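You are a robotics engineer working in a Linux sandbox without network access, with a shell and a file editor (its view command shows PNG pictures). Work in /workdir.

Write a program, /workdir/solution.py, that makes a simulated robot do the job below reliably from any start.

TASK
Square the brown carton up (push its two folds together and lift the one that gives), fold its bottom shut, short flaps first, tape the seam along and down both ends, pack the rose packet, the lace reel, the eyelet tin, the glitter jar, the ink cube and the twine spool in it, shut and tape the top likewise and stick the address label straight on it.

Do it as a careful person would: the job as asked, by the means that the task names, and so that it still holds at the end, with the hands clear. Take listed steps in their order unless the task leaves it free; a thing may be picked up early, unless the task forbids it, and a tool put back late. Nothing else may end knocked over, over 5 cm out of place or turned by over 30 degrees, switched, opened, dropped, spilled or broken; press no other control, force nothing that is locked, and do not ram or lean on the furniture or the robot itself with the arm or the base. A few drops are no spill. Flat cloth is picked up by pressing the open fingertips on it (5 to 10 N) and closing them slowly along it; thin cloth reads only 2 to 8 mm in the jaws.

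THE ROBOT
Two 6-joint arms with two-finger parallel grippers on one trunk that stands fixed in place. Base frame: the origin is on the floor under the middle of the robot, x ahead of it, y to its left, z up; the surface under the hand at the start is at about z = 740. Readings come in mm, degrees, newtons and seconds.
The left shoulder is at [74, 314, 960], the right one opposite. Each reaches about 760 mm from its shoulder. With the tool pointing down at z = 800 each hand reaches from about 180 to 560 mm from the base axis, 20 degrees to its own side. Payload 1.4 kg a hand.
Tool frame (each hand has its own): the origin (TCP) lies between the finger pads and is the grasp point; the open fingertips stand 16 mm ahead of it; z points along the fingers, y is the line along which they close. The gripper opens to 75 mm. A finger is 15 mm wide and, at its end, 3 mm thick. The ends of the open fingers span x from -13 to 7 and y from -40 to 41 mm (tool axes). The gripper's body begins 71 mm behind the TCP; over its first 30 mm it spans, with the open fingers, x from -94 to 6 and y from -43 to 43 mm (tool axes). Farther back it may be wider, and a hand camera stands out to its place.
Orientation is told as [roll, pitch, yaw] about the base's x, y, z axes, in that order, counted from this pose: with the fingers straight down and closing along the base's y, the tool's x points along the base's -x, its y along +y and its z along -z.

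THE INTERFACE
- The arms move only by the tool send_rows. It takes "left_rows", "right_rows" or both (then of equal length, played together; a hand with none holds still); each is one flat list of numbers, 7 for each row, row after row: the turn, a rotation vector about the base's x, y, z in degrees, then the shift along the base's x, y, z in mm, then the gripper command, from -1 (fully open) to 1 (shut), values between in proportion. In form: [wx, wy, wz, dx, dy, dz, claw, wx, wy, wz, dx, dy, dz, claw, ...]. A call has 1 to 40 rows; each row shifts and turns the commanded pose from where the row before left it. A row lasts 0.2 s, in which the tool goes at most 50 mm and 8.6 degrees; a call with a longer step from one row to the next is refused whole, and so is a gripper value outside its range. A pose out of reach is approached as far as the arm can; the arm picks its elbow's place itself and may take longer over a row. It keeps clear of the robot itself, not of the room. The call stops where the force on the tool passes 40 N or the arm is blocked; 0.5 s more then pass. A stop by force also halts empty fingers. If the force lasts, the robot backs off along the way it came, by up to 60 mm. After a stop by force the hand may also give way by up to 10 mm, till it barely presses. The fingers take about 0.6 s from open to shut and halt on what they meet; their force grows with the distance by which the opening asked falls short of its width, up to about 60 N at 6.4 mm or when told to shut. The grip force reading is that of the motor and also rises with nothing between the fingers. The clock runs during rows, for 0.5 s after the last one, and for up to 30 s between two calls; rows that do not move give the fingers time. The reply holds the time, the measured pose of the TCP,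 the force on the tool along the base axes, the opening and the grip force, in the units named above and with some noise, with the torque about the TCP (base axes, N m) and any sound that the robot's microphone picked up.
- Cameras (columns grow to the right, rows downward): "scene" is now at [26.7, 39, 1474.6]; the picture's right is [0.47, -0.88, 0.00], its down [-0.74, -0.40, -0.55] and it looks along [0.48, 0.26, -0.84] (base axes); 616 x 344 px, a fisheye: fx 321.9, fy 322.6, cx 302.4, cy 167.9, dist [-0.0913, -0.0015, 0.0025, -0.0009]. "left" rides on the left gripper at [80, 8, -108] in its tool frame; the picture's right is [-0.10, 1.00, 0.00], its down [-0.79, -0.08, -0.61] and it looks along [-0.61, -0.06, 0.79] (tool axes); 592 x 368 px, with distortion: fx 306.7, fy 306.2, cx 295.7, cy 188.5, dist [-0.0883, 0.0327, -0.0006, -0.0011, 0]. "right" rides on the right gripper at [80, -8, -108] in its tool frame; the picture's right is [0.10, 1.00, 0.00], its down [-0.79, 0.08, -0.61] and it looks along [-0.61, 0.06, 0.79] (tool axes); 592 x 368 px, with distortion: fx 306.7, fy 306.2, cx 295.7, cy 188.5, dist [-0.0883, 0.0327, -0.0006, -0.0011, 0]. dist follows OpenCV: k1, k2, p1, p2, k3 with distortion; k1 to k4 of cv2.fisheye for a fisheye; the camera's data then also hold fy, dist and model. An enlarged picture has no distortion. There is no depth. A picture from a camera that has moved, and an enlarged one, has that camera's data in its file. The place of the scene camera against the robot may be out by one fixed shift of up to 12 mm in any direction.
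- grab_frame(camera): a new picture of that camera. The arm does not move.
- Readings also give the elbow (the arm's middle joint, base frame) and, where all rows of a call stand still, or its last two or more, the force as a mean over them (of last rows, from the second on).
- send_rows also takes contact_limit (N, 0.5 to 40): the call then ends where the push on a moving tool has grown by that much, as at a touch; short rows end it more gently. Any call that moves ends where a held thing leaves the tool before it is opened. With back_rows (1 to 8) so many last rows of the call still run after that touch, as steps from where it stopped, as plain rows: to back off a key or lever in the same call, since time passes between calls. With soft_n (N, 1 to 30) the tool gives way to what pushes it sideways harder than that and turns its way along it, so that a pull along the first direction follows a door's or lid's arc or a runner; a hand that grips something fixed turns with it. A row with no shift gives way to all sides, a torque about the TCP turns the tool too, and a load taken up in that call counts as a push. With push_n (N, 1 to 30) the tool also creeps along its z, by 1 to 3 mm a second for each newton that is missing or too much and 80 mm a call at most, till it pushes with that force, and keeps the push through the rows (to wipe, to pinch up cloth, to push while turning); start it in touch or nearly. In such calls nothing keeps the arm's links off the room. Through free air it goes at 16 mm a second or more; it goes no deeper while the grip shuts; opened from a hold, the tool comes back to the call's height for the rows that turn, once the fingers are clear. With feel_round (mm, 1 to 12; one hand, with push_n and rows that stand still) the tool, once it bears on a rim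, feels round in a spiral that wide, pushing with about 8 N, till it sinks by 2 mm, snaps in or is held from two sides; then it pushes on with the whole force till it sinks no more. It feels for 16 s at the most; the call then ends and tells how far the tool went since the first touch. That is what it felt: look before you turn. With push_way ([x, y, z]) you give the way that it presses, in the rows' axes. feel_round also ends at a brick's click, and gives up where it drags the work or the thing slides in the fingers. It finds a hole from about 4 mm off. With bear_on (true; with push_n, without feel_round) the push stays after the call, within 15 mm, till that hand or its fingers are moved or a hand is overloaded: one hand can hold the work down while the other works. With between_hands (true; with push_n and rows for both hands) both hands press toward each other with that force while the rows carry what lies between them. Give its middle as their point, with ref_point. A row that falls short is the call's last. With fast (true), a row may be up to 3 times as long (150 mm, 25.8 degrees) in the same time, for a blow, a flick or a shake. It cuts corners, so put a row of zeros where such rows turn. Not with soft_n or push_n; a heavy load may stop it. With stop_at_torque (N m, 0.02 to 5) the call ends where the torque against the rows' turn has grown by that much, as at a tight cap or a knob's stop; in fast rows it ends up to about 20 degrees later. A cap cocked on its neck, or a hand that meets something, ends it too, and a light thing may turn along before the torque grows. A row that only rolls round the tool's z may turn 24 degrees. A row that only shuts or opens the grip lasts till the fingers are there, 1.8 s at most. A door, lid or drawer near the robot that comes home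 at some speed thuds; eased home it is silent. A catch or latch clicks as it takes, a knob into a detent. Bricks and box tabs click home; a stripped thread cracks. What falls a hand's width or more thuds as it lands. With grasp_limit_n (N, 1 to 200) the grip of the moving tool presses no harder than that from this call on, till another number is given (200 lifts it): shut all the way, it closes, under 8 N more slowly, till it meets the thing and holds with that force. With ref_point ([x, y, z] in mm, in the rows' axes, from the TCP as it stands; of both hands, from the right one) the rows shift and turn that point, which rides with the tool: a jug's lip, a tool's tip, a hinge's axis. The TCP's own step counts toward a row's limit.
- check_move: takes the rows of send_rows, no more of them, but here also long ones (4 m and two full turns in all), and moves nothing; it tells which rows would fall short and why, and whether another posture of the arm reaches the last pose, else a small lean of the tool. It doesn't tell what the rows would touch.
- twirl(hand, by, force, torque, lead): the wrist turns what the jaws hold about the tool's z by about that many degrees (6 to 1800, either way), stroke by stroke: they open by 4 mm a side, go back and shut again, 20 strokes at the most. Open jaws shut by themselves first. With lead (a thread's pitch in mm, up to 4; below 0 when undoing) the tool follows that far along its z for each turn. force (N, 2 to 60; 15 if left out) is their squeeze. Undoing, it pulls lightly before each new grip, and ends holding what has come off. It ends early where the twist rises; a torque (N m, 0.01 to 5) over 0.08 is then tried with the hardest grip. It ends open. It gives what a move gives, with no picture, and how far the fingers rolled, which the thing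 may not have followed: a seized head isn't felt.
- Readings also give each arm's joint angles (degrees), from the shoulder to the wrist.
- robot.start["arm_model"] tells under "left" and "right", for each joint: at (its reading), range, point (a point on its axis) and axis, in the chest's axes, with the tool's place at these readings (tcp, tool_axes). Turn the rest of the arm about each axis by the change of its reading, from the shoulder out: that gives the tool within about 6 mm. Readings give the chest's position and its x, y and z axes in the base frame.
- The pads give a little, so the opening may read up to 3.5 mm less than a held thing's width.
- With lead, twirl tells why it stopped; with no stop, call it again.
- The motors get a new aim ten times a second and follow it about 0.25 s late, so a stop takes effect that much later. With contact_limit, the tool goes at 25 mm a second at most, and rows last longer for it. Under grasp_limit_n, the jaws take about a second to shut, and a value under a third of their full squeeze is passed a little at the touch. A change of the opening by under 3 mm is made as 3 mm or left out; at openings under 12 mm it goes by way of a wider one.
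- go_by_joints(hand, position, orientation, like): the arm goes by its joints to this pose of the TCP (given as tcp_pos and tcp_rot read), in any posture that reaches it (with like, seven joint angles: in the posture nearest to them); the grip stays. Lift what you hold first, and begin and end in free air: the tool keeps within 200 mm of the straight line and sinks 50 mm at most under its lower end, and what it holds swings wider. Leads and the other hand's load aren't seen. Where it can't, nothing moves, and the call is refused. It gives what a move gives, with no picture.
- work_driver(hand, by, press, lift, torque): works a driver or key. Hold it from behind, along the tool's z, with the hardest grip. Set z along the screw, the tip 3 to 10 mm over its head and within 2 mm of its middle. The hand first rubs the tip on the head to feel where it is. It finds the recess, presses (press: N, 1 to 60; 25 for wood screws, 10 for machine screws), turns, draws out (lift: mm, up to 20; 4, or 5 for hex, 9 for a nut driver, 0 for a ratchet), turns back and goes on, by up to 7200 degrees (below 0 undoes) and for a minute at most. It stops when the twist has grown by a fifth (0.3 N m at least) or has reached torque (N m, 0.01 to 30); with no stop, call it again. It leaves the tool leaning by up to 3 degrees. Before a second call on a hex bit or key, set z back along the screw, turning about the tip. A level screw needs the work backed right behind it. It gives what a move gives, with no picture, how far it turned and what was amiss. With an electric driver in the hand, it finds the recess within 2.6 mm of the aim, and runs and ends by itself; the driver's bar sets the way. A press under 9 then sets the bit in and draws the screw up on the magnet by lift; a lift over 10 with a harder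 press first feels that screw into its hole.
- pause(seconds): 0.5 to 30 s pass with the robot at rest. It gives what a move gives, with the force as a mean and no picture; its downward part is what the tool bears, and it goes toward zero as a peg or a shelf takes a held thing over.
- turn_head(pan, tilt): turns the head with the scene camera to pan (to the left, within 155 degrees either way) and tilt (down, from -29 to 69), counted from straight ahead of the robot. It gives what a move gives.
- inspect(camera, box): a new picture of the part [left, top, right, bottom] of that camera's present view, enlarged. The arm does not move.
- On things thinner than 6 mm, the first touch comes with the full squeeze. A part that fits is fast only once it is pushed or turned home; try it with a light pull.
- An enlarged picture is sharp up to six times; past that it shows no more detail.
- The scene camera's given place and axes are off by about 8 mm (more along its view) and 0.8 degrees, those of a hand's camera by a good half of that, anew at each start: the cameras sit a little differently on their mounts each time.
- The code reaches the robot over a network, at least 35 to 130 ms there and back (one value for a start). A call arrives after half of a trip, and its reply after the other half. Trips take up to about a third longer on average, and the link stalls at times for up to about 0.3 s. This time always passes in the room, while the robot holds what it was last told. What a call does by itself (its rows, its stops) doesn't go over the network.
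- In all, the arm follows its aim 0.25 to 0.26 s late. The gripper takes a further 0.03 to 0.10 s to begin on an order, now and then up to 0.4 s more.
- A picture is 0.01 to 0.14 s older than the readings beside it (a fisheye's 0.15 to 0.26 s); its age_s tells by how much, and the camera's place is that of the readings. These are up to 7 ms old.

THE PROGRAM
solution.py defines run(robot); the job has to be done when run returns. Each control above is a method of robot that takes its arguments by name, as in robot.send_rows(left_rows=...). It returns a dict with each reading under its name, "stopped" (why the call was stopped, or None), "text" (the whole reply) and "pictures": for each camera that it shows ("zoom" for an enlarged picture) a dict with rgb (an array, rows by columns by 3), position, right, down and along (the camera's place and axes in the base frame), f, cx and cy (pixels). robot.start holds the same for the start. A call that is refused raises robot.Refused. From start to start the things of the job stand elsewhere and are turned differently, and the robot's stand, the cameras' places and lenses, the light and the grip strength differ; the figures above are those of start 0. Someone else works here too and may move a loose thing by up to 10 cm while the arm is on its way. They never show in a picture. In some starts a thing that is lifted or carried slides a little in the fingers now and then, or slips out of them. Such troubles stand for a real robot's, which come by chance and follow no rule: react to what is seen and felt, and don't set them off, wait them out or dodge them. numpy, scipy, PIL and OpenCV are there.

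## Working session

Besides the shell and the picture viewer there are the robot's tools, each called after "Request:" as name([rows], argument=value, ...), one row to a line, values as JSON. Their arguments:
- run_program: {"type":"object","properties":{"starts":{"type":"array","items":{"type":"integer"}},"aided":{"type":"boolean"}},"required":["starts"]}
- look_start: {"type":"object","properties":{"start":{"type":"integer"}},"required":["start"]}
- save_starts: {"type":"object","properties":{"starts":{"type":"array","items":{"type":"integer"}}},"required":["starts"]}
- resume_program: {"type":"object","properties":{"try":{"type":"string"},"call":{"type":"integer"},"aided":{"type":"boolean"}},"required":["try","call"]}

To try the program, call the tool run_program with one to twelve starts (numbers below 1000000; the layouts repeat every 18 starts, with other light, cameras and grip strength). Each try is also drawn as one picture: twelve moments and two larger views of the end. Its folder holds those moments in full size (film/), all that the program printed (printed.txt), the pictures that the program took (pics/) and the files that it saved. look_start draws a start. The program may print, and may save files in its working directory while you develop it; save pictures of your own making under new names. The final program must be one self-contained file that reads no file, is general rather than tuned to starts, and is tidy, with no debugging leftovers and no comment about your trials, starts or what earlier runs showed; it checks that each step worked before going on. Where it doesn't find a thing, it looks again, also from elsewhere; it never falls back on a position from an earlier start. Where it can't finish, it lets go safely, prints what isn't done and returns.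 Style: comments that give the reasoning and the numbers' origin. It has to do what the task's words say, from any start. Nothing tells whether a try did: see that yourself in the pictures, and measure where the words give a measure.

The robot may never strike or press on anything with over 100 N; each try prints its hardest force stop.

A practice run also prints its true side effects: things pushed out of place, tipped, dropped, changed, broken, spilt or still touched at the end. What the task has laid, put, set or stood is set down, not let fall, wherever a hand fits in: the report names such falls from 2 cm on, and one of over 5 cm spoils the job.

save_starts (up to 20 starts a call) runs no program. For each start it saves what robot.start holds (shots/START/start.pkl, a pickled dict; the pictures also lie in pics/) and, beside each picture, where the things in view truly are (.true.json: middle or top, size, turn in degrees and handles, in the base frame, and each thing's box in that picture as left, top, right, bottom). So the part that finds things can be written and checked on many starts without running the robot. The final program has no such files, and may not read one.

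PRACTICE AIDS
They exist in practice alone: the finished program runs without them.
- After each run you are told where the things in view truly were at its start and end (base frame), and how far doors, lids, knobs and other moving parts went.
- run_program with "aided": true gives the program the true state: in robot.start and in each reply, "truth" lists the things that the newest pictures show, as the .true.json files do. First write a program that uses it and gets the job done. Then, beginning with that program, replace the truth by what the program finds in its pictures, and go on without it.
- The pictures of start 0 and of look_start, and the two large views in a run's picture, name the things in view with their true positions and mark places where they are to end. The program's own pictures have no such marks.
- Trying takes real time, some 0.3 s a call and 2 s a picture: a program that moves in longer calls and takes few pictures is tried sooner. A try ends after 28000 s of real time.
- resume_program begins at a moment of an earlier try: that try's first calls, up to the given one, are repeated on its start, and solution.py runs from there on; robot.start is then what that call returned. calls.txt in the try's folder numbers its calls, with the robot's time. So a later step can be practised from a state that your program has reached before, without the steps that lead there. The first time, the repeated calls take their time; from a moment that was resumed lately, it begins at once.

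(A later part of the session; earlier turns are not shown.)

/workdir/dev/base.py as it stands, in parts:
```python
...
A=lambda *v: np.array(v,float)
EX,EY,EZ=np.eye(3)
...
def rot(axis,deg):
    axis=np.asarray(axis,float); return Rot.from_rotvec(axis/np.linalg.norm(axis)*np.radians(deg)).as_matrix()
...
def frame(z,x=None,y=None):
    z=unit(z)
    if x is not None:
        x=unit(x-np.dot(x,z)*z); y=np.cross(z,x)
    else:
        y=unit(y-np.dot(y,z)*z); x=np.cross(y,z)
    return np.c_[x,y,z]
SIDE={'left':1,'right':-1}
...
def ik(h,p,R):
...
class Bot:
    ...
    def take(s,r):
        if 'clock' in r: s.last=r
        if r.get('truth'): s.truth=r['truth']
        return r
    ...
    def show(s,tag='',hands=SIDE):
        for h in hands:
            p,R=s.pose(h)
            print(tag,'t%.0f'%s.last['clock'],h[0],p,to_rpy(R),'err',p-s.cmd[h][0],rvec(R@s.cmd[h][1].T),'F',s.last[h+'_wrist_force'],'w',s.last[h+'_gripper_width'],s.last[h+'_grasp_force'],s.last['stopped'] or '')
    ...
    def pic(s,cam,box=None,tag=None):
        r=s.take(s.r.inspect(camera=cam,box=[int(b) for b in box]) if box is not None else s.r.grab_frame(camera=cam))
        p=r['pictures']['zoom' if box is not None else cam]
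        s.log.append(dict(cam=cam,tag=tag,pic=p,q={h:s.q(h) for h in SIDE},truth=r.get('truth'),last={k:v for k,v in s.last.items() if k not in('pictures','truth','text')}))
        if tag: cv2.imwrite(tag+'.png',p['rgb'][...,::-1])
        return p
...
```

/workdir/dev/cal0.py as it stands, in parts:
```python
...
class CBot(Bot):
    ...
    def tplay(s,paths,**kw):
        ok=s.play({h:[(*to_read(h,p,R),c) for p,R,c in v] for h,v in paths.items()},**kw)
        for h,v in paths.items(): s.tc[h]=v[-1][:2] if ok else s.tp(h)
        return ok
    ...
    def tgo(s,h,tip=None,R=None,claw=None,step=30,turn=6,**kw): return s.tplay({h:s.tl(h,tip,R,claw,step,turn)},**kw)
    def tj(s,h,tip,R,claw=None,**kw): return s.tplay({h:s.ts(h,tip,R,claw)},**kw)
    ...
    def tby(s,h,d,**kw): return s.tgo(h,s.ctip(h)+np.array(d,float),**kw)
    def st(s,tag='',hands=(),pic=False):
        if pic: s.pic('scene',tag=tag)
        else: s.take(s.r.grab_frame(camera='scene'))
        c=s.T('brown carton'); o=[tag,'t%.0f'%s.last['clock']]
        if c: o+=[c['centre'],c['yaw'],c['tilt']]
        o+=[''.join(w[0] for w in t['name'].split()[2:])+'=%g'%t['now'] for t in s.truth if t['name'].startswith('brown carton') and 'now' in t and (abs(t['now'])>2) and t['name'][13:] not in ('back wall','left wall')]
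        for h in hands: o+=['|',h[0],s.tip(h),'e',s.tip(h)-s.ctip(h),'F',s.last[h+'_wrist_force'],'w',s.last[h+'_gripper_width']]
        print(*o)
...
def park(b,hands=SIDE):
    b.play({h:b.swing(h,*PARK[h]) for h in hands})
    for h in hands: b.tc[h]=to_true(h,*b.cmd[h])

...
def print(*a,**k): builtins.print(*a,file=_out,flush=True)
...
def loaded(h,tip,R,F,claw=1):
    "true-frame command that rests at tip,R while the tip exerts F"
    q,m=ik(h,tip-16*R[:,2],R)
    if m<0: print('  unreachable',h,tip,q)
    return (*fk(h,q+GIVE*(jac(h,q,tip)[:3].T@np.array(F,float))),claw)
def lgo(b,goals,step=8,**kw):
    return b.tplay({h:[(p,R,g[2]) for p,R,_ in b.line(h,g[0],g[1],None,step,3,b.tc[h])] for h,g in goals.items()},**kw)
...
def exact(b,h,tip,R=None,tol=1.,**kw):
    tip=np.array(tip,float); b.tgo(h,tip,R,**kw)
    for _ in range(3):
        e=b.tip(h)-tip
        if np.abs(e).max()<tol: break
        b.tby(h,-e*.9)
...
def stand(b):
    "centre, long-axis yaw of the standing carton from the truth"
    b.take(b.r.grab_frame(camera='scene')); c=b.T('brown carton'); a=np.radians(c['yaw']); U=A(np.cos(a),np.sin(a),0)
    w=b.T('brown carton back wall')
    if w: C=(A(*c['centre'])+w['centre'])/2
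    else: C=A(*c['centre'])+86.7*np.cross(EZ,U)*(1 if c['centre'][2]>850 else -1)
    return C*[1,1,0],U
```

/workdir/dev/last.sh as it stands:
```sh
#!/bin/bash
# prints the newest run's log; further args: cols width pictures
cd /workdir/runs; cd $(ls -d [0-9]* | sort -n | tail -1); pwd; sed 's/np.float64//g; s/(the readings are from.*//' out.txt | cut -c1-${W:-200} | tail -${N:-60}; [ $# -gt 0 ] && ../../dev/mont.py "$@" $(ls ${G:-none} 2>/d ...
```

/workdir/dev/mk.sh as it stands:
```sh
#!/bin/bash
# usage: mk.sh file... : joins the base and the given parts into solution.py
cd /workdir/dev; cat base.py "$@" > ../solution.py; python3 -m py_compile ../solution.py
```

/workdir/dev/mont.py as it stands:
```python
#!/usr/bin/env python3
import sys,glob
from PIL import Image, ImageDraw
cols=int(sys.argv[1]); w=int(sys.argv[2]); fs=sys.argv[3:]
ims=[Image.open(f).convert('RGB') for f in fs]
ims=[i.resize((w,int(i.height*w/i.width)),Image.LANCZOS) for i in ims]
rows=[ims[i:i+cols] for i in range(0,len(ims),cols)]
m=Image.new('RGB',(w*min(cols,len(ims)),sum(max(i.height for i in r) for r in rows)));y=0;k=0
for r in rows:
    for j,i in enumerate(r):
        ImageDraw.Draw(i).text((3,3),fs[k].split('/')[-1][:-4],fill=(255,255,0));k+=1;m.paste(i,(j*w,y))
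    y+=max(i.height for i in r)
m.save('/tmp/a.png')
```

View /tmp/a.png

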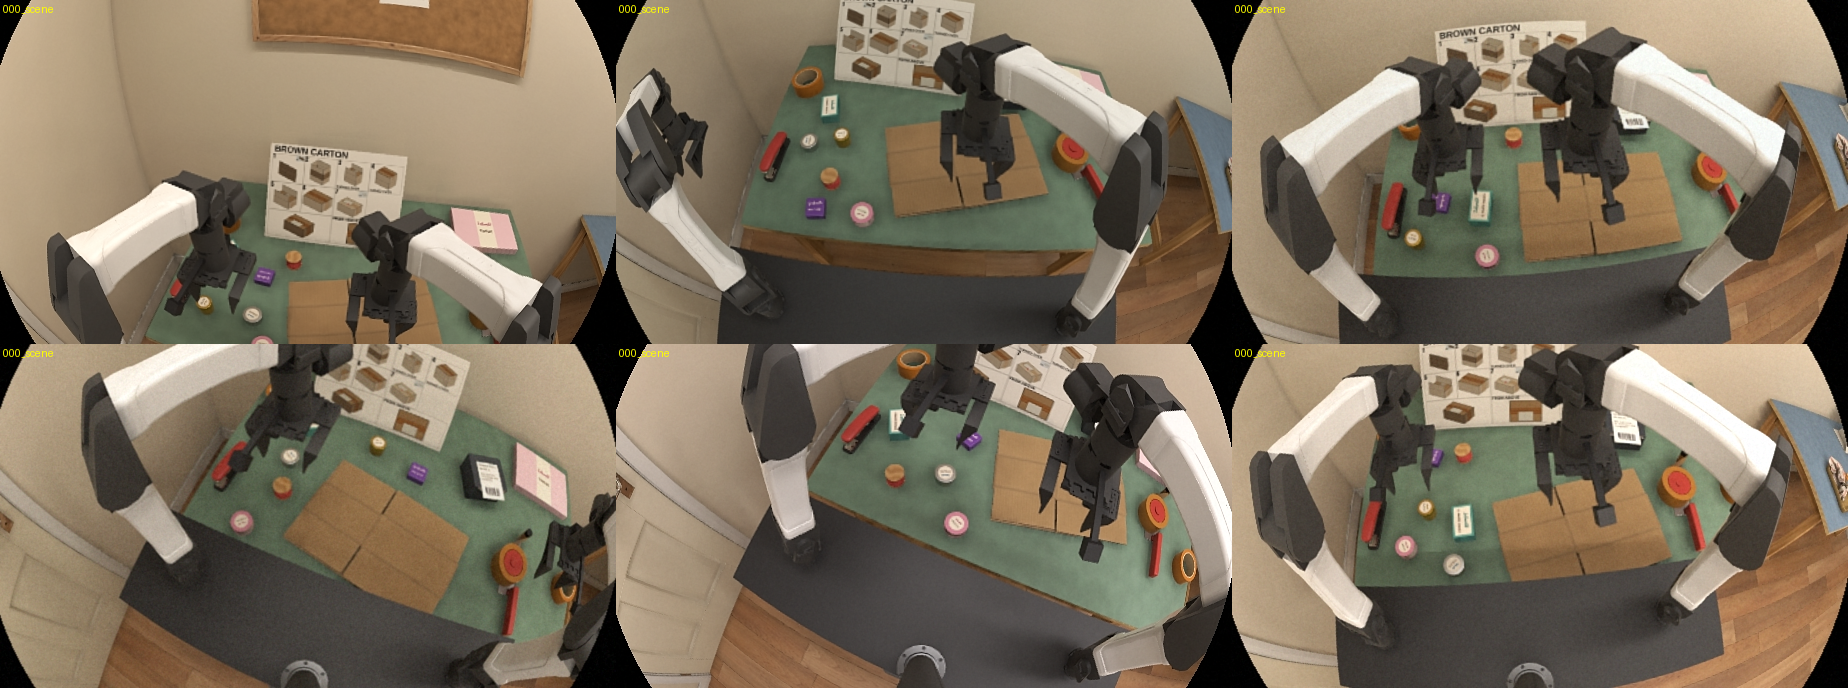

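```bash
cd /workdir; python3 - <<'E'
import json,glob
for n in range(7,18):
    T={}
    for f in glob.glob(f'shots/{n}/pics/*.true.json'):
        for t in json.load(open(f))['things']: T[t['name']]=t
    def s(k): 
        t=T.get(k); return '%4d,%4d'%tuple(t['centre'][:2]) if t else '   -     '
    print(n,'C',s('brown carton'),T.get('brown carton',{}).get('yaw'),'L',s('address label'),T.get('address label',{}).get('yaw'),'|',*[s(k)+';' for k in ('rose packet','lace reel','eyelet tin','glitter jar','ink cube','twine spool')],[(T[k]['centre'],T[k]['yaw']) for k in T if 'gun' in k])
E
cat > /tmp/r.py <<'E'
exec(open('/workdir/dev/base.py').read())
import itertools
def tool(roller,e,psi,beta,g=25,flip=1):
    G=rot(EZ,psi)@rot(EY,e)@rot(EX,90)   # columns g1,g2,g3
    be=np.radians(beta); Rt=frame(A(np.sin(be),0,-np.cos(be)),x=-EX*flip)
    return roller+G@A(g-234,33,0),G@Rt
def stroke(top,X,Y,psi,beta,g,flip=1,h='right',show=False):
    U=rot(EZ,psi)@EX; C=A(X,Y,top); ms=[]
    for s,z,es in ((136,-42,(68,75,85)),(136,12,(30,40,50,60,70)),(0,12,(30,40,50,60,70)),(-136,12,(30,40,45)),(-136,-45,(30,40,45)),(-136,-50,(62,70))):
        r=max((ik(h,*tool(C+s*U+z*EZ,e,psi,beta,g,flip))+(e,) for e in es),key=lambda v:v[1]); ms.append(r[1])
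        if show: print('   ',s,z,r[2],r[0],'%.0f'%r[1])
    return min(ms),int(np.argmin(ms))
if __name__=='__main__':
  for top in (930,847):
    res=[]
    for X,Y,psi,beta,g in itertools.product((330,380,430),(-160,-80,0,80),(-20,0,20,35,50,65),(0,15,30,45),(40,)):
        res.append((*stroke(top,X,Y,psi,beta,g),X,Y,psi,beta,g))
    res.sort(reverse=True); print(top)
    for r in res[:25]: print('  %.0f'%r[0],r[1:])
E
python3 /tmp/r.py
```

```text
7 C  348,  33 -103.0 L  575,-297 -73.0 |  570, 246;  231, 281;  449, 249;  577,  42;  542, -88;  353, 227; [([340.0, -432.0, 769.0], 5.0)]
8 C    -      None L  657,-388 -104.0 |  439,  13;  314,  35;  280, 141;  381, 131;  624,-254;  541,  -8; []
9 C  393,-145 -90.0 L  603,-312 -77.0 |  450, 200;  480,  57;  279, 167;  306, 280;  634,-133;  589, -19; []
10 C  432,-135 -111.0 L  695,-306 -117.0 |  452,  77;  282,  84;  553, 292;  267, 237;  574,  18;  547, 154; []
11 C  443,  57 -103.0 L  748,-164 -88.0 |  652, 161;  484, 319;  329, 282;  486, 235;  664,  12;  613, 270; []
12 C  477, -98 -77.0 L  739,-254 -90.0 |  469, 298;  269,  55;  377, 127;  623, 184;  506, 111;  322, 236; []
13 C  344, -85 -64.0 L  653,-276 -93.0 |  613,  82;  480, 117;  324, 312;  335, 172;  404, 299;  460, 210; []
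14 C  505,-165 -90.0 L  740,-380 -90.0 |  646,  40;  485, 186;  664, 211;  377, 236;  691,-208;  433,  -5; []
15 C  455, -65 -90.0 L  690,-280 -90.0 |  633, 302;  309, 333;  344, 213;  481, 277;  659,  15;  413, 309; []
16 C  455, -15 -90.0 L  690,-230 -90.0 |  323, 338;  474, 312;  573, 200;  646, 329;  642,  25;  317, 253; []
17 C  286, -82 -80.0 L  570,-327 -98.0 |  342, 130;  289, 284;  235, 154;  385, 227;  557, 225;  555, 132; []
930
  20 (3, 430, -160, 0, 45, 40)
  14 (0, 380, 0, 20, 30, 40)
  13 (0, 380, 0, 20, 15, 40)
  12 (3, 430, -160, 0, 30, 40)
  11 (0, 380, 0, 20, 45, 40)
  10 (3, 330, 0, 20, 30, 40)
  9 (4, 330, 0, 20, 15, 40)
  2 (4, 430, -80, 0, 30, 40)
  1 (5, 380, 80, 20, 30, 40)
  0 (0, 380, 80, 20, 45, 40)
  -1 (3, 330, 0, 20, 45, 40)
  -4 (3, 330, 0, 35, 45, 40)
  -4 (0, 330, 80, 35, 30, 40)
  -5 (3, 430, -160, 0, 15, 40)
  -5 (5, 430, -80, 0, 15, 40)
  -5 (0, 330, 80, 35, 45, 40)
  -5 (3, 430, -80, 0, 45, 40)
  -5 (0, 430, -80, 20, 45, 40)
  -6 (0, 330, 80, 35, 15, 40)
  -7 (5, 330, 80, 20, 45, 40)
  -7 (5, 380, 80, 20, 15, 40)
  -7 (5, 330, 80, 20, 30, 40)
  -8 (3, 380, -80, 0, 30, 40)
  -9 (0, 430, 0, 20, 30, 40)
  -10 (0, 430, 0, 20, 45, 40)
847
  13 (0, 430, -80, 20, 45, 40)
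  13 (3, 330, 0, 35, 45, 40)
  10 (4, 330, 80, 35, 30, 40)
  9 (4, 330, 80, 35, 45, 40)
  9 (3, 430, -160, 0, 15, 40)
  9 (0, 430, 0, 20, 45, 40)
  8 (4, 430, -160, 0, 45, 40)
  8 (4, 430, -160, 0, 30, 40)
  6 (0, 430, 0, 20, 30, 40)
  6 (0, 330, 80, 35, 15, 40)
  6 (0, 380, 0, 35, 45, 40)
  6 (0, 430, -80, 20, 30, 40)
  6 (4, 380, 0, 20, 45, 40)
  6 (3, 380, -80, 20, 45, 40)
  5 (3, 330, 0, 35, 30, 40)
  3 (4, 380, 0, 20, 15, 40)
  2 (4, 380, 0, 20, 30, 40)
  1 (4, 380, 80, 20, 45, 40)
  1 (5, 380, 80, 20, 30, 40)
  0 (3, 380, -80, 20, 30, 40)
  0 (0, 430, 0, 20, 15, 40)
  -0 (0, 430, 80, 20, 15, 40)
  -1 (3, 330, 0, 20, 45, 40)
  -2 (0, 430, 80, 20, 30, 40)
  -3 (0, 430, 80, 20, 45, 40)
```

```bash
cd /workdir; cat > /tmp/r2.py <<'E'
exec(open('/tmp/r.py').read().split("if __name__")[0])
for flip in (1,-1):
  print('flip',flip)
  for O in ((330,-449),(340,-432),(350,-563),(520,-616),(527,-400),(490,-478)):
    o=[]
    for beta in (-40,-20,0,20,30,40):
        G=rot(EZ,10); be=np.radians(beta); Rt=frame(A(np.sin(be),0,-np.cos(be)),x=-EX*flip)
        q,m=ik('right',A(*O,769)+G@A(30,0,0),G@Rt); o.append('%4.0f(%4.0f)'%(m,q[5]))
    print(O,*o)
for flip in (-1,1):
  res=[]
  for X,Y,psi,beta,g in itertools.product((330,360,390),(-120,-60,0,60),(-20,0,10,20,25,30,35),(-15,0,15,30,40),(40,)):
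        a,b=stroke(930,X,Y,psi,beta,g,flip),stroke(847,X,Y,psi,beta,g,flip)
        res.append((min(a[0],b[0]),X,Y,psi,beta,g,round(a[0]),a[1],round(b[0]),b[1]))
  res.sort(reverse=True); print(flip)
  for r in res[:14]: print('  %.0f'%r[0],r[1:])
  for top in (930,847): stroke(top,*res[0][1:6],flip,show=True)
E
python3 /tmp/r2.py
```

```text
flip 1
(330, -449)    1( -20)   28( -26)   52( -32)   48( -36)   39( -37)   32( -37)
(340, -432)   -2( -18)   26( -24)   52( -29)   48( -32)   39( -33)   31( -33)
(350, -563)  -19( -30)   15( -38)   41( -45)   62( -49)   64( -50)   55( -50)
(520, -616)  -98( -28)  -70( -35)  -39( -40)   -8( -42)    7( -41)   22( -40)
(527, -400)  -75( -13)  -43( -16)   -6( -19)   33( -20)   53( -20)   71( -19)
(490, -478)  -63( -19)  -32( -24)    2( -28)   39( -30)   57( -30)   66( -29)
flip -1
(330, -449)  -39( 157)  -29( 147)  -21( 139)  -15( 133)  -14( 132)  -13( 131)
(340, -432)  -41( 159)  -33( 151)  -25( 143)  -20( 138)  -18( 136)  -18( 136)
(350, -563)  -27( 145)  -16( 134)   -8( 126)   -3( 121)   -1( 119)   -1( 119)
(520, -616)  -70( 149)  -38( 140)  -16( 134)  -14( 132)  -14( 132)  -16( 134)
(527, -400)  -48( 166)  -43( 161)  -39( 157)  -38( 156)  -38( 156)  -39( 157)
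(490, -478)  -41( 159)  -34( 152)  -29( 147)  -26( 144)  -26( 144)  -28( 146)
-1
  45 (390, 60, -20, 30, 40, 45, 3, 45, 3)
  41 (360, 60, -20, 30, 40, 41, 3, 41, 3)
  40 (390, 0, -20, 40, 40, 40, 3, 40, 3)
  40 (360, 0, -20, 30, 40, 40, 3, 40, 3)
  39 (390, 0, -20, 30, 40, 45, 3, 39, 4)
  38 (390, -60, -20, 40, 40, 39, 3, 38, 4)
  38 (390, 60, -20, 15, 40, 48, 4, 38, 4)
  38 (360, 60, -20, 40, 40, 38, 3, 38, 3)
  37 (330, 60, -20, 30, 40, 37, 3, 37, 3)
  37 (360, 60, -20, 15, 40, 49, 4, 37, 5)
  37 (330, 60, -20, 15, 40, 46, 3, 37, 5)
  37 (360, 0, -20, 40, 40, 37, 3, 37, 3)
  35 (330, 0, -20, 30, 40, 35, 3, 35, 3)
  35 (330, 60, 0, 40, 40, 35, 0, 37, 4)
    136 -42 68 [ 34.4  15.1  85.4  19.2  69.4 -36.3] 49
    136 12 50 [ 46.1   4.2  97.3  11.   86.8 -45.4] 66
    0 12 50 [ 68.3  -2.3 103.6  12.3 107.2 -36.7] 71
    -136 12 45 [ 94.3   5.2  98.3  15.2 132.7 -28.7] 45
    -136 -45 45 [ 94.3   6.6 109.9   2.3 132.7 -28.7] 45
    -136 -50 70 [ 74.5  -1.5 105.4  15.  103.8 -15.3] 70
    136 -42 68 [ 34.4  17.  102.    0.7  69.4 -36.3] 67
    136 12 60 [ 39.5  10.1 102.4   3.8  77.  -40. ] 73
    0 12 70 [ 51.5   2.3 106.5   9.4  83.5 -26.3] 68
    -136 12 45 [ 94.3   8.1 114.3  -3.6 132.7 -28.7] 45
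    -136 -45 45 [ 94.3  13.5 122.  -16.8 132.7 -28.7] 45
    -136 -50 70 [ 74.5   1.6 121.5  -4.2 103.8 -15.3] 53
1
  11 (330, 0, 30, 40, 40, 11, 3, 11, 4)
  9 (360, 0, 25, 15, 40, 9, 3, 9, 3)
  7 (360, 0, 25, 30, 40, 12, 0, 7, 4)
  7 (360, 0, 25, 40, 40, 12, 0, 7, 4)
  6 (390, -60, 20, 40, 40, 6, 3, 13, 4)
  6 (390, 0, 20, 15, 40, 9, 0, 6, 4)
  5 (390, 0, 20, 40, 40, 8, 0, 5, 4)
  5 (360, 60, 25, 40, 40, 5, 0, 5, 4)
  5 (330, 60, 30, 40, 40, 8, 0, 5, 4)
  5 (330, 0, 25, 40, 40, 22, 4, 5, 4)
  5 (330, 0, 25, 15, 40, 9, 3, 5, 4)
  4 (390, 60, 20, 30, 40, 4, 0, 4, 4)
  4 (390, 0, 20, 30, 40, 9, 0, 4, 4)
  4 (330, 60, 30, 15, 40, 11, 0, 4, 4)
    136 -42 68 [26.1 37.8 54.4 70.2 38.7 84.2] 16
    136 12 50 [25.3 13.1 88.1 43.5 37.1 84. ] 34
    0 12 50 [ 22.6 -15.8 115.8  47.7  35.6  80.2] 34
    -136 12 45 [  9.4 -47.2 131.3  76.9  28.7  58.9] 11
    -136 -45 45 [  9.4 -51.  145.4  66.6  28.7  58.9] 21
    -136 -50 62 [ 18.5 -30.8 130.8  65.8  35.8  72.5] 22
    136 -42 68 [26.1 37.1 74.6 50.8 38.7 84.2] 34
    136 12 50 [ 25.3  15.2 104.5  25.   37.1  84. ] 34
    0 12 60 [ 23.7  -3.4 118.3  42.3  37.2  80.9] 35
    -136 12 45 [  9.4 -51.9 151.5  61.4  28.7  58.9] 24
    -136 -45 45 [  9.4 -50.9 164.3  47.6  28.7  58.9] 11
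    -136 -50 70 [ 20.6 -17.8 139.8  49.3  37.7  75.5] 35
```

```bash
cd /workdir
cat >> dev/cal0.py <<'E'
def gun_tool(beta,flip): be=np.radians(beta); return frame(A(np.sin(be),0,-np.cos(be)),x=-EX*flip)
def gun(b):
    b.take(b.r.grab_frame(camera='scene')); t=b.T('red tape gun'); print('gun',t); return A(*t['centre']),rot(EZ,t['yaw'])
def leaned(yaw,t):
    "tool leaning t deg toward heading yaw, camera underneath"
    d=rot(EZ,yaw)@EX; t=np.radians(t); return frame(d*np.sin(t)-EZ*np.cos(t),x=-d)
E
cat > dev/e18.py <<'E'
def run(robot):
    b=CBot(robot); C,U=stand(b); U=U*np.sign(U[0]); N=np.cross(EZ,U); print(C,U)
    b.tby('left',[0,15,30],step=8); b.tby('left',[0,25,50])
    R=leaned(-35,35); o=3*R[:,0]
    b.tgo('left',C-70*U+8*N+EZ*1010+o,R,-1); b.st('a',SIDE,True)
    b.tgo('left',C-70*U+8*N+EZ*965+o,step=8); b.tgo('left',C-70*U+EZ*931+o,step=6); b.st('b',SIDE,True)
    lgo(b,{'left':loaded('left',C-70*U+EZ*930+o,R,A(0,0,-12),-1)},step=3); b.st('c',SIDE,True)
    b.tby('right',[0,-10,25],step=8); b.tby('right',[0,-120,40]); b.st('d',SIDE,True)
    park(b,['right']); O,G=gun(b)
    R=G@gun_tool(25,1); tip=O+G@A(30,0,0)+16*R[:,2]
    b.tj('right',tip+[0,0,90],R,-.5); exact(b,'right',tip+[0,0,40]); b.pic('right',tag='e'); exact(b,'right',tip,step=10); b.st('f',['right'],True)
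    b.tplay({'right':[(*b.tc['right'],1)]*5},grasp_limit_n=200); b.st('g',['right'],True); gun(b)
    b.tby('right',[0,0,40],step=10); b.st('h',['right'],True); gun(b); b.show('h',['right']); b.pic('right',tag='h2')
    G=rot(EZ,65); O=A(300,-400,769); R=G@gun_tool(25,1); tip=O+G@A(30,0,0)+16*R[:,2]
    b.tgo('right',tip+[0,0,40],R); gun(b); b.tgo('right',tip,step=8); b.st('i',['right'],True)
    b.tplay({'right':[(*b.tc['right'],-.5)]*4}); b.tby('right',[0,0,90]); O,G=gun(b)
    R=G@gun_tool(22,-1); tip=O+G@A(40,0,0)+16*R[:,2]
    b.tj('right',tip+[0,0,90],R); exact(b,'right',tip+[0,0,40]); exact(b,'right',tip,step=10); b.st('j',['right'],True); print(b.q('right'))
    b.tplay({'right':[(*b.tc['right'],1)]*5}); b.st('k',['right'],True); gun(b); b.show('k',['right'])
    b.tby('right',[0,0,60],step=10); b.st('l',['right'],True); gun(b); b.show('l',['right'])
E
dev/mk.sh cal0.py e18.py
```

```text
(no output)
```

Request:
resume_program(try="032_start0", call=200, aided=true)

```text
start 0: the program ran to its end; ended at 317 s after 56 calls; force stops 5, the hardest at 58 N; side effects: order box back bottom is still touched; order box front bottom is still touched; picture: runs/033_start0/film.png
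truly, at the start (base frame, mm): brown carton middle [405.0, 35.0, 742.0], turned -90.0 degrees; rose packet middle [387.0, 220.0, 757.0], turned 75.0 degrees; brown carton inside top [360.0, 35.0, 828.0], turned -90.0 degrees; lace reel middle [267.0, 219.0, 753.0], turned 16.0 degrees; eyelet tin middle [332.0, 386.0, 753.0], turned 11.0 degrees; glitter jar middle [620.0, 325.0, 759.0], turned 45.0 degrees; ink cube middle [603.0, 218.0, 752.0], turned 109.0 degrees; twine spool middle [607.0, 117.0, 759.0], turned -140.0 degrees; address label middle [640.0, -180.0, 815.0], turned -90.0 degrees; brown carton back bottom flap middle [311.0, -135.0, 752.0], turned to 0.0 degrees (shut 90.0, open 0.0); brown carton front bottom flap middle [311.0, 35.0, 742.0], turned to 0.0 degrees (shut 90.0, open 0.0); brown carton left bottom flap middle [315.0, 70.0, 749.0], turned to 0.0 degrees (shut 90.0, open 0.0); brown carton back wall middle [405.0, -135.0, 752.0], turned to 178.0 degrees (shut 90.0, open 0.0); brown carton left wall middle [405.0, 70.0, 749.0], turned to 2.0 degrees (shut 90.0, open 0.0); brown carton back top flap middle [499.0, -135.0, 752.0], turned to 0.0 degrees (shut 90.0, open 0.0); second stapler arm middle [417.0, 485.0, 781.0], turned to -0.0 degrees (shut 0.0, open 9.0)
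truly, at the end (base frame, mm): brown carton middle [398.0, -116.0, 876.0], turned -5.0 degrees; lace reel middle [267.0, 219.0, 753.0], turned 16.0 degrees; glitter jar middle [620.0, 325.0, 759.0], turned 45.0 degrees; ink cube middle [603.0, 218.0, 752.0], turned 109.0 degrees; twine spool middle [607.0, 117.0, 759.0], turned -140.0 degrees; address label middle [640.0, -180.0, 815.0], turned -90.0 degrees; brown carton left bottom flap middle [330.0, -25.0, 917.0], turned to 98.3 degrees (shut 90.0, open 0.0); brown carton front bottom flap middle [401.0, -77.0, 945.0], turned to 65.2 degrees (shut 90.0, open 0.0); brown carton back bottom flap middle [416.0, 15.0, 941.0], turned to 71.9 degrees (shut 90.0, open 0.0); brown carton left wall middle [287.0, -19.0, 876.0], turned to 87.7 degrees (shut 90.0, open 0.0); red tape gun middle [514.0, -459.0, 769.0], turned -2.0 degrees; brown carton back wall middle [420.0, 56.0, 876.0], turned to 92.3 degrees (shut 90.0, open 0.0); brown carton right bottom flap middle [488.0, -35.0, 917.0], turned to 98.8 degrees (shut 90.0, open 0.0); brown carton left top flap middle [287.0, -19.0, 787.0], turned to -0.0 degrees (shut 90.0, open 0.0); parcel tape roll middle [435.0, -590.0, 764.0], turned -90.0 degrees; tissue paper pack middle [790.0, -460.0, 755.0], turned -93.0 degrees
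truly, parts that move: brown carton back bottom flap turns from 90 (shut) to 0 (open) degrees: 0 at the start, -2.6 to 90.5 on the way, 71.9 at the end; brown carton front bottom flap turns from 90 (shut) to 0 (open) degrees: 0 at the start, 0 to 90.5 on the way, 65.2 at the end; brown carton left bottom flap turns from 90 (shut) to 0 (open) degrees: 0 at the start, 0 to 161.3 on the way, 98.3 at the end; brown carton back wall turns from 90 (shut) to 0 (open) degrees: 178 at the start, 91.3 to 178 on the way, 92.3 at the end; brown carton left wall turns from 90 (shut) to 0 (open) degrees: 2 at the start, 2 to 88.7 on the way, 87.7 at the end; brown carton back top flap turns from 90 (shut) to 0 (open) degrees: 0 at the start, -0.1 to 5.1 on the way, 4.9 at the end; second stapler arm turns from 0 (shut) to 9 (open) degrees: -0 at the start, -0 to -0 on the way, -0 at the end; brown carton right bottom flap turns from 90 (shut) to 0 (open) degrees: 66.4 at the start, 66.4 to 162.2 on the way, 98.8 at the end
```

```bash
cd /workdir; W=260 G='a.png b.png d.png e.png g.png h.png h2.png i.png j.png l.png' dev/last.sh 3 600
```

```text
/workdir/runs/033_start0
[393.5 -11.    0. ] [ 1. -0.  0.]
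a t258 [389.0, -93.0, 876.0] 0.0 90 fbf=88 lbf=98.3 rbf=98.8 bbf=45 rw=87.7 | l [ 322.8   -2.3 1002.5] e [ 1.2 -1.9 -5.8] F [-0.3, 2.3, -1.6] w 74.5 | r [391.  -49.9 931.6] e [-0.1  4.1  1. ] F [-2.7, -1.7, 4.7] w 0.0
b t262 [389.0, -95.0, 876.0] 0.0 90 fbf=90.1 lbf=98.3 bbf=89.5 rbf=98.8 rw=87.7 | l [326.7 -14.1 932.4] e [ 5.2 -5.7  3.1] F [-2.7, 1.9, 9.0] w 74.5 | r [391.3 -50.2 930.4] e [ 0.2  3.8 -0.2] F [0.0, -1.4, 2.5] w 0.0
c t264 [389.0, -95.0, 876.0] 0.0 90 fbf=90.5 lbf=98.3 bbf=90.5 rbf=98.8 rw=87.7 | l [326.2 -14.2 929.7] e [ 17.2 -18.1  14. ] F [-4.2, 3.8, 17.5] w 74.5 | r [391.4 -50.5 930. ] e [ 0.3  3.4 -0.6] F [-1.2, -2.1, 3.3] w 0.0
d t268 [389.0, -97.0, 876.0] 0.0 90 lbf=98.3 fbf=90.5 bbf=90.5 rbf=98.8 rw=87.7 | l [326.6 -15.5 930. ] e [ 17.6 -19.5  14.4] F [-3.5, 2.2, 17.5] w 74.5 | r [ 390.6 -183.1  988.1] e [-0.5  0.8 -7.4] F [1.6, 0.7, 0.7] w 0.0
gun {'name': 'red tape gun', 'centre': [419.0, -416.0, 769.0], 'size': [307.0, 125.0, 58.0], 'yaw': 10.0, 'tilt': 0, 'foot_top_z': [740.0, 798.0], 'handles': [[330.0, -449.0, 769.0]]}
  stopped: stopped in row 5 (right hand): the force on the tool passed its limit at 43 N 
  stopped: stopped in row 2 (right hand): the force on the tool passed its limit at 51 N 
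f t283 [397.0, -108.0, 876.0] -1.0 90 lbf=98.3 fbf=79.7 bbf=82.2 rbf=98.8 | r [ 508.6 -419.3  802.7] e [0. 0. 0.] F [-0.3, 1.9, 8.6] w 56.0
g t285 [397.0, -108.0, 876.0] -1.0 90 lbf=98.3 fbf=79.4 bbf=82 rbf=98.8 | r [ 505.4 -422.3  798.6] e [-3.2 -3.  -4.1] F [-0.8, 1.9, 8.2] w 0.0
gun {'name': 'red tape gun', 'centre': [464.0, -449.0, 770.0], 'size': [307.0, 125.0, 58.0], 'yaw': -3.0, 'tilt': 2, 'foot_top_z': [736.0, 804.0], 'handles': [[370.0, -462.0, 767.0]]}
h t287 [397.0, -108.0, 876.0] -1.0 90 lbf=98.3 fbf=79.3 bbf=82 rbf=98.8 | r [ 493.  -418.3  823.2] e [-15.6   1.1 -19.5] F [-0.2, 0.8, -2.1] w 0.0
gun {'name': 'red tape gun', 'centre': [464.0, -449.0, 769.0], 'size': [307.0, 125.0, 58.0], 'yaw': -3.0, 'tilt': 0, 'foot_top_z': [740.0, 798.0], 'handles': [[370.0, -462.0, 769.0]]}
h t287 r [ 481.  -416.   837.9] [-11.8 -57.2  22.4] err [-14.6   0.9 -18.9] [ 0.7  5.  -0.6] F [-0.2, 0.8, -2.1] w 0.0 46.3 
gun {'name': 'red tape gun', 'centre': [464.0, -449.0, 769.0], 'size': [307.0, 125.0, 58.0], 'yaw': -3.0, 'tilt': 0, 'foot_top_z': [740.0, 798.0], 'handles': [[370.0, -462.0, 769.0]]}
i t292 [397.0, -108.0, 876.0] -1.0 90 lbf=98.3 fbf=78.6 bbf=81.4 rbf=98.8 rw=87.7 | r [ 299.9 -366.6  740.1] e [-15.6   0.1 -14.4] F [-1.7, -0.6, 29.4] w 0.0
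gun {'name': 'red tape gun', 'centre': [464.0, -449.0, 769.0], 'size': [307.0, 125.0, 58.0], 'yaw': -3.0, 'tilt': 0, 'foot_top_z': [740.0, 798.0], 'handles': [[370.0, -462.0, 769.0]]}
  unreachable right [ 503.9 -451.1  859. ] [-23.1  24.8 111.   23.4  82.6 161.2] -43.224101930323684
  unreachable right [ 506.5 -447.7  863.2] [-22.9  24.  112.1  21.6  81.8 161.5] -43.504101930323685
  unreachable right [ 473.9 -403.   860.7] [-23.1  21.3 113.9  27.3  79.7 119.8] -1.7747136400449364
  unreachable right [ 480.4 -410.4  860.6] [-23.1  21.9 113.5  26.7  80.2 126.7] -8.682945021758073
  unreachable right [ 486.3 -418.2  860.5] [-23.1  22.5 113.   26.   80.6 133.6] -15.591176403471167
  unreachable right [ 491.6 -426.2  860.2] [-23.1  23.  112.5  25.4  81.1 140.5] -22.499407785184303
  unreachable right [ 496.3 -434.4  859.9] [-23.1  23.6 112.   24.7  81.6 147.4] -29.40763916689744
  unreachable right [ 500.4 -442.7  859.5] [-23.1  24.2 111.5  24.1  82.1 154.3] -36.31587054861055
  unreachable right [ 503.8 -451.1  858.9] [-23.1  24.8 111.   23.5  82.6 161.2] -43.224101930323656
  ! right hand out of reach, approached as far as the arm can: row 31 (row 31: joint 6 at its end (1 is at the shoulder); short by 9.0 mm and 7.0 degrees)
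  stopped: None
  stopped: stopped in row 2 (right hand): the force on the tool passed its limit at 54 N 
  stopped: stopped in row 2 (right hand): the force on the tool passed its limit at 58 N 
  stopped: stopped in row 3 (right hand): the force on the tool passed its limit at 54 N 
j t312 [398.0, -116.0, 876.0] -5.0 90 lbf=98.3 fbf=65.5 bbf=72.1 rbf=98.8 rw=87.7 | r [ 533.3 -434.   829.2] e [0. 0. 0.] F [-2.8, 1.1, 8.3] w 56.5
[-35.1  42.8 112.5  -8.9  39.  118.6]
k t314 [398.0, -116.0, 876.0] -5.0 90 lbf=98.3 fbf=65.3 bbf=72 rbf=98.8 rw=87.7 | r [ 533.1 -436.9  824.5] e [-0.2 -2.9 -4.8] F [-0.1, 1.1, 7.2] w 0.0
gun {'name': 'red tape gun', 'centre': [514.0, -459.0, 769.0], 'size': [307.0, 125.0, 58.0], 'yaw': -2.0, 'tilt': 0, 'foot_top_z': [740.0, 798.0], 'handles': [[420.0, -473.0, 769.0]]}
k t314 r [ 521.1 -439.2  839.3] [  17.9   54.8 -128.6] err [ 0.1 -2.6 -4.4] [-1.2  1.3 -0.7] F [-0.1, 1.1, 7.2] w 0.0 45.7 
l t316 [398.0, -116.0, 876.0] -5.0 90 lbf=98.3 fbf=65.2 bbf=71.9 rbf=98.8 rw=87.7 | r [ 531.1 -437.4  874.5] e [ -2.2  -3.4 -14.7] F [3.2, -3.1, -2.1] w 0.0
gun {'name': 'red tape gun', 'centre': [514.0, -459.0, 769.0], 'size': [307.0, 125.0, 58.0], 'yaw': -2.0, 'tilt': 0, 'foot_top_z': [740.0, 798.0], 'handles': [[420.0, -473.0, 769.0]]}
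l t316 r [ 519.7 -439.7  889.5] [  17.4   53.1 -129.6] err [ -1.5  -2.9 -13.9] [-2.3  2.6 -1.3] F [3.2, -3.1, -2.1] w 0.0 45.7 
```

View /tmp/a.png

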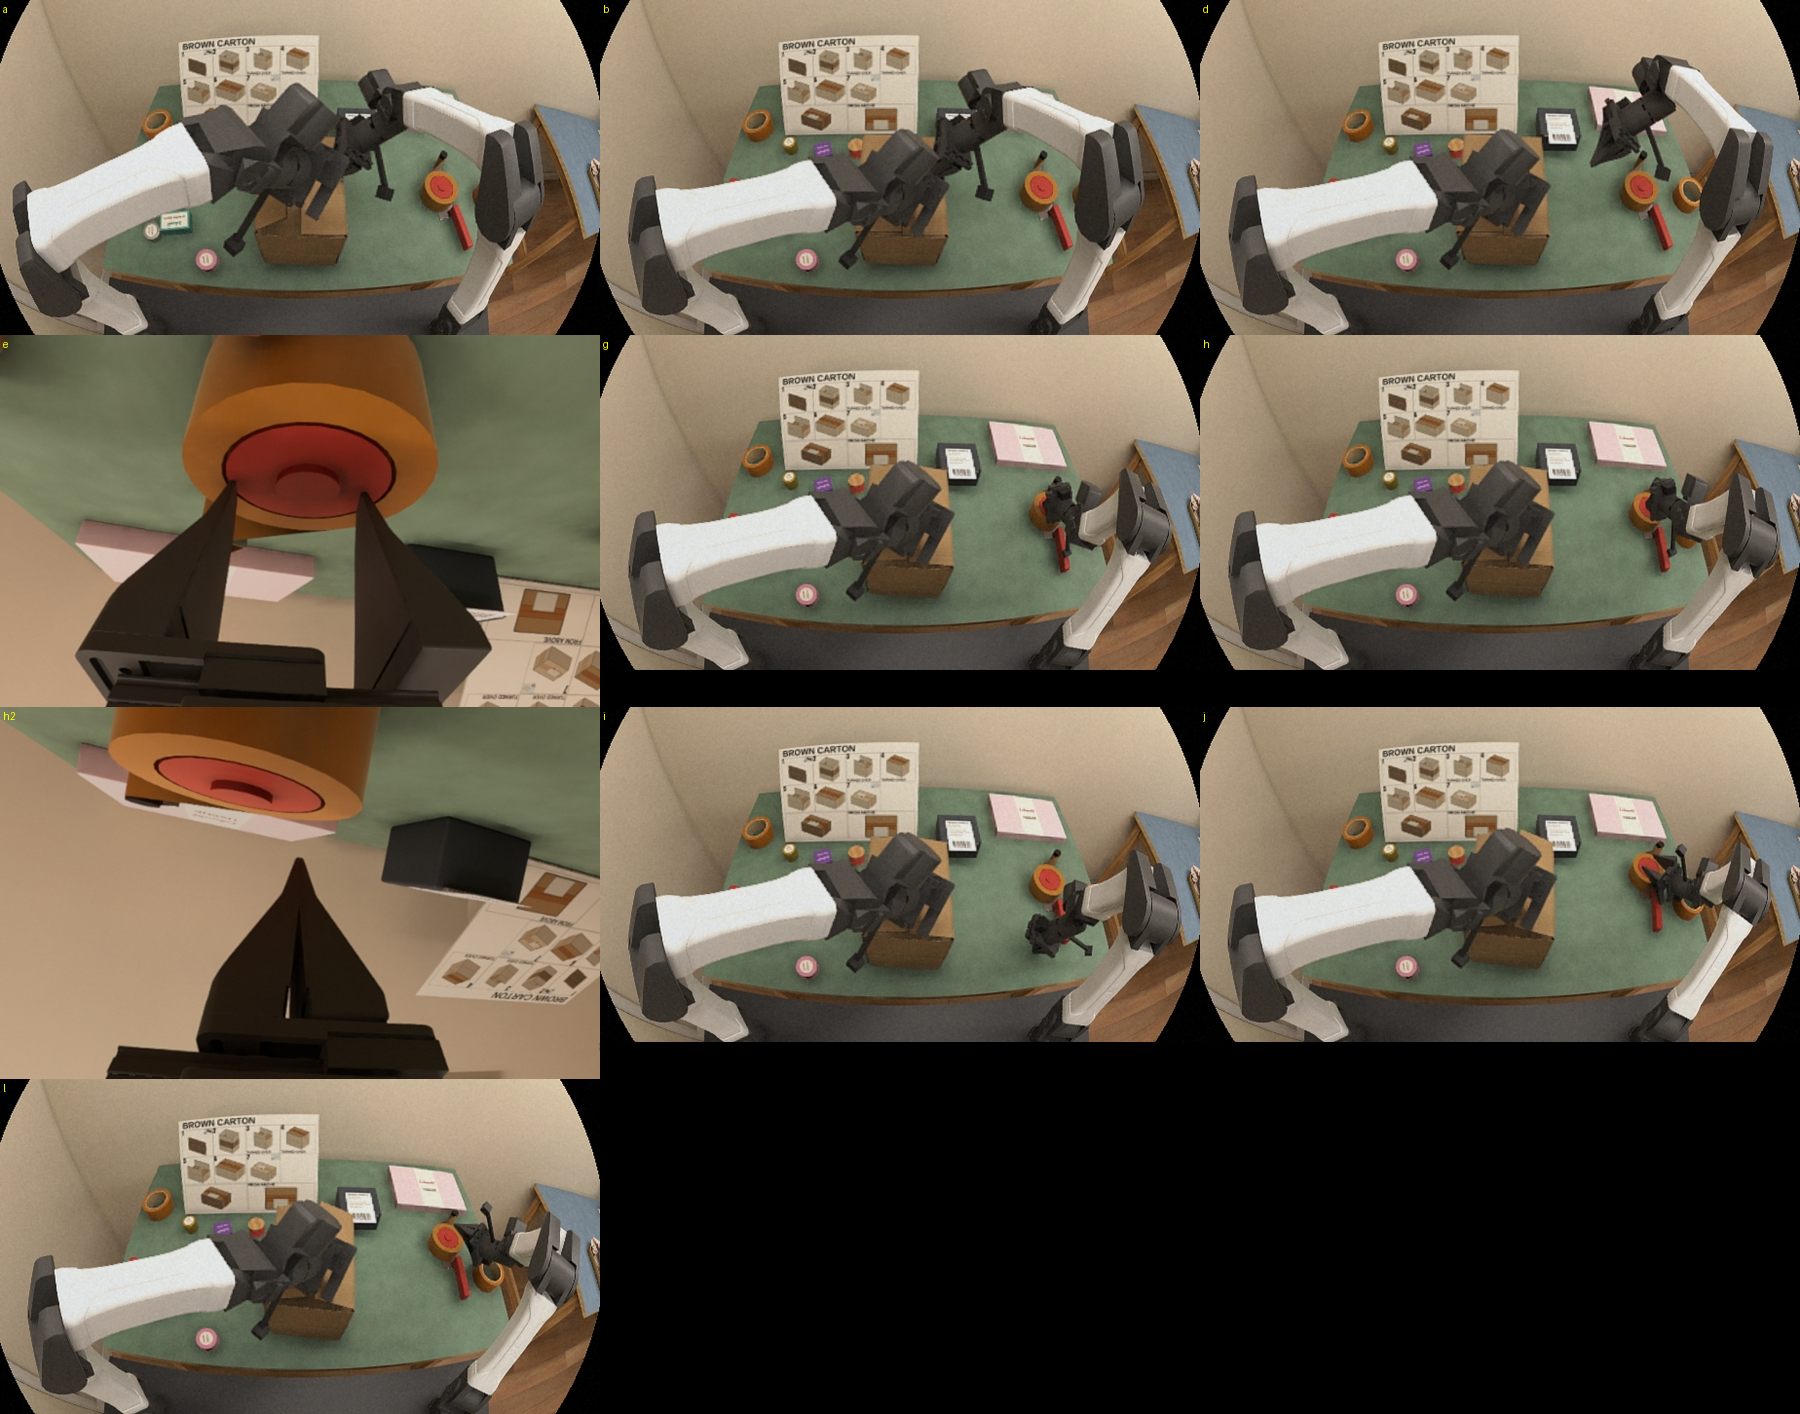

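```bash
cd /workdir; sed -i "s/print('gun',t); return A(\*t\['centre'\])/print('gun',t['centre'],t['handles'],t['yaw'],t['tilt'],t['foot_top_z']); return A(*t['handles'][0])/" dev/cal0.py; dev/mk.sh cal0.py e18.py
```

```text
(no output)
```

Request:
resume_program(try="032_start0", call=200, aided=true)

```text
start 0: the program crashed; ended at 271 s after 15 calls; force stops 0; side effects: order box back bottom is still touched; order box front bottom is still touched; picture: runs/034_start0/film.png
truly, at the start (base frame, mm): brown carton middle [405.0, 35.0, 742.0], turned -90.0 degrees; rose packet middle [387.0, 220.0, 757.0], turned 75.0 degrees; brown carton inside top [360.0, 35.0, 828.0], turned -90.0 degrees; lace reel middle [267.0, 219.0, 753.0], turned 16.0 degrees; eyelet tin middle [332.0, 386.0, 753.0], turned 11.0 degrees; glitter jar middle [620.0, 325.0, 759.0], turned 45.0 degrees; ink cube middle [603.0, 218.0, 752.0], turned 109.0 degrees; twine spool middle [607.0, 117.0, 759.0], turned -140.0 degrees; address label middle [640.0, -180.0, 815.0], turned -90.0 degrees; brown carton back bottom flap middle [311.0, -135.0, 752.0], turned to 0.0 degrees (shut 90.0, open 0.0); brown carton front bottom flap middle [311.0, 35.0, 742.0], turned to 0.0 degrees (shut 90.0, open 0.0); brown carton left bottom flap middle [315.0, 70.0, 749.0], turned to 0.0 degrees (shut 90.0, open 0.0); brown carton back wall middle [405.0, -135.0, 752.0], turned to 178.0 degrees (shut 90.0, open 0.0); brown carton left wall middle [405.0, 70.0, 749.0], turned to 2.0 degrees (shut 90.0, open 0.0); brown carton back top flap middle [499.0, -135.0, 752.0], turned to 0.0 degrees (shut 90.0, open 0.0); second stapler arm middle [417.0, 485.0, 781.0], turned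 to -0.0 degrees (shut 0.0, open 9.0)
truly, at the end (base frame, mm): brown carton inside top [390.0, -12.0, 921.0], turned -1.0 degrees; lace reel middle [267.0, 219.0, 753.0], turned 16.0 degrees; glitter jar middle [620.0, 325.0, 759.0], turned 45.0 degrees; ink cube middle [603.0, 218.0, 752.0], turned 109.0 degrees; twine spool middle [607.0, 117.0, 759.0], turned -140.0 degrees; address label middle [640.0, -180.0, 815.0], turned -90.0 degrees; brown carton left bottom flap middle [314.0, -13.0, 917.0], turned to 98.3 degrees (shut 90.0, open 0.0); brown carton left wall middle [272.0, -11.0, 876.0], turned to 87.7 degrees (shut 90.0, open 0.0); brown carton front bottom flap middle [390.0, -56.0, 927.0], turned to 90.5 degrees (shut 90.0, open 0.0); brown carton back bottom flap middle [397.0, 32.0, 927.0], turned to 90.5 degrees (shut 90.0, open 0.0); brown carton back wall middle [398.0, 75.0, 876.0], turned to 92.3 degrees (shut 90.0, open 0.0); brown carton left top flap middle [272.0, -11.0, 787.0], turned to -0.0 degrees (shut 90.0, open 0.0); brown carton back top flap middle [398.0, 75.0, 783.0], turned to -0.2 degrees (shut 90.0, open 0.0); parcel tape roll middle [435.0, -590.0, 764.0], turned -90.0 degrees; red tape gun middle [419.0, -416.0, 769.0], turned 10.0 degrees; label feeder middle [666.0, -180.0, 777.0], turned -90.0 degrees
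truly, parts that move: brown carton back bottom flap turns from 90 (shut) to 0 (open) degrees: 0 at the start, 0 to 90.5 on the way, 90.5 at the end; brown carton front bottom flap turns from 90 (shut) to 0 (open) degrees: 0 at the start, 0 to 90.5 on the way, 90.5 at the end; brown carton left bottom flap turns from 90 (shut) to 0 (open) degrees: 0 at the start, 0 to 98.3 on the way, 98.3 at the end; brown carton back wall turns from 90 (shut) to 0 (open) degrees: 178 at the start, 92.3 to 178 on the way, 92.3 at the end; brown carton left wall turns from 90 (shut) to 0 (open) degrees: 2 at the start, 2 to 87.7 on the way, 87.7 at the end; brown carton back top flap turns from 90 (shut) to 0 (open) degrees: 0 at the start, -0.2 to 3.6 on the way, -0.2 at the end; second stapler arm turns from 0 (shut) to 9 (open) degrees: -0 at the start, -0 to -0 on the way, -0 at the end; brown carton right bottom flap turns from 90 (shut) to 0 (open) degrees: 98.8 at the start, 98.8 to 98.8 on the way, 98.8 at the end
Traceback (most recent call last):
  File "solution.py", line 240, in run
    park(b,['right']); O,G=gun(b)
                           ~~~^^^
  File "solution.py", line 228, in gun
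    b.take(b.r.grab_frame(camera='scene')); t=b.T('red tape gun'); print('gun',t['centre'],t['handles'],t['yaw'],t['tilt'],t['foot_top_z']); return A(*t['handles'][0]),rot(EZ,t['yaw'])
                                                                               ~^^^^^^^^^^
TypeError: 'NoneType' object is not subscriptable
```

```bash
cd /workdir; N=22 W=260 G='e.png g.png h.png h2.png i.png j.png k.png l.png' dev/last.sh 3 500
```

```text
/workdir/runs/034_start0
[393.5 -11.    0. ] [ 1. -0.  0.]
a t258 [389.0, -93.0, 876.0] -1.0 90 fbf=88 lbf=98.3 bbf=45 btf=3.5 | l [ 323.3   -2.2 1002.4] e [ 1.7 -1.8 -5.9] F [2.8, -2.7, 1.5] w 74.5 | r [391.3 -50.  931.6] e [0.2 4.  1. ] F [-3.8, -1.6, 4.4] w 0.0
b t262 [389.0, -95.0, 876.0] -1.0 90 fbf=90.4 lbf=98.3 bbf=89.3 btf=2.1 | l [327.  -14.5 932.3] e [ 5.5 -6.1  3.1] F [-1.5, 2.4, 8.5] w 74.5 | r [391.5 -50.6 930.1] e [ 0.4  3.3 -0.5] F [-0.7, -1.2, 2.6] w 0.0
c t264 [389.0, -96.0, 876.0] -1.0 90 fbf=90.5 lbf=98.3 bbf=90.5 | l [326.  -14.8 929.8] e [ 17.  -18.7  14.2] F [-2.8, 4.3, 17.7] w 74.5 | r [391.6 -50.9 929.9] e [ 0.5  3.1 -0.7] F [-1.5, -2.3, 3.3] w 0.0
d t268 [389.0, -98.0, 876.0] -1.0 90 lbf=98.3 fbf=90.5 bbf=90.5 ftf=2.3 | l [326.7 -16.1 930.1] e [ 17.8 -20.1  14.5] F [-3.1, 2.0, 15.8] w 74.5 | r [ 390.6 -183.3  987.8] e [-0.5  0.7 -7.7] F [-5.7, 1.5, -1.5] w 0.0Traceback (most recent call last):
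    fh = fp.fileno()
         ^^^^^^^^^
AttributeError: '_idat' object has no attribute 'fileno'

During handling of the above exception, another exception occurred:

Traceback (most recent call last):
  File "/workdir/runs/034_start0/../../dev/mont.py", line 13, in <module>
    m.save('/tmp/a.png')
    ~~~~~~^^^^^^^^^^^^^^
ValueError: cannot write empty image
```

View /tmp/a.png

```bash
cd /workdir; python3 - <<'E'
s=open('dev/cal0.py').read()
i=s.index('def gun(b):'); j=s.index('def leaned')
s=s[:i]+'''SEEN={'red tape gun':dict(handles=[[330,-449,769]],yaw=10)}
def gun(b):
    for cam in ('scene','right','left'):
        b.take(b.r.grab_frame(camera=cam)); t=b.T('red tape gun')
        if t: SEEN['red tape gun']=t; print('gun',t['centre'],t['handles'],t['yaw'],t['tilt'],t['foot_top_z']); break
    t=SEEN['red tape gun']; return A(*t['handles'][0]),rot(EZ,t['yaw'])
'''+s[j:]
open('dev/cal0.py','w').write(s)
E
dev/mk.sh cal0.py e18.py
```

```text
(no output)
```

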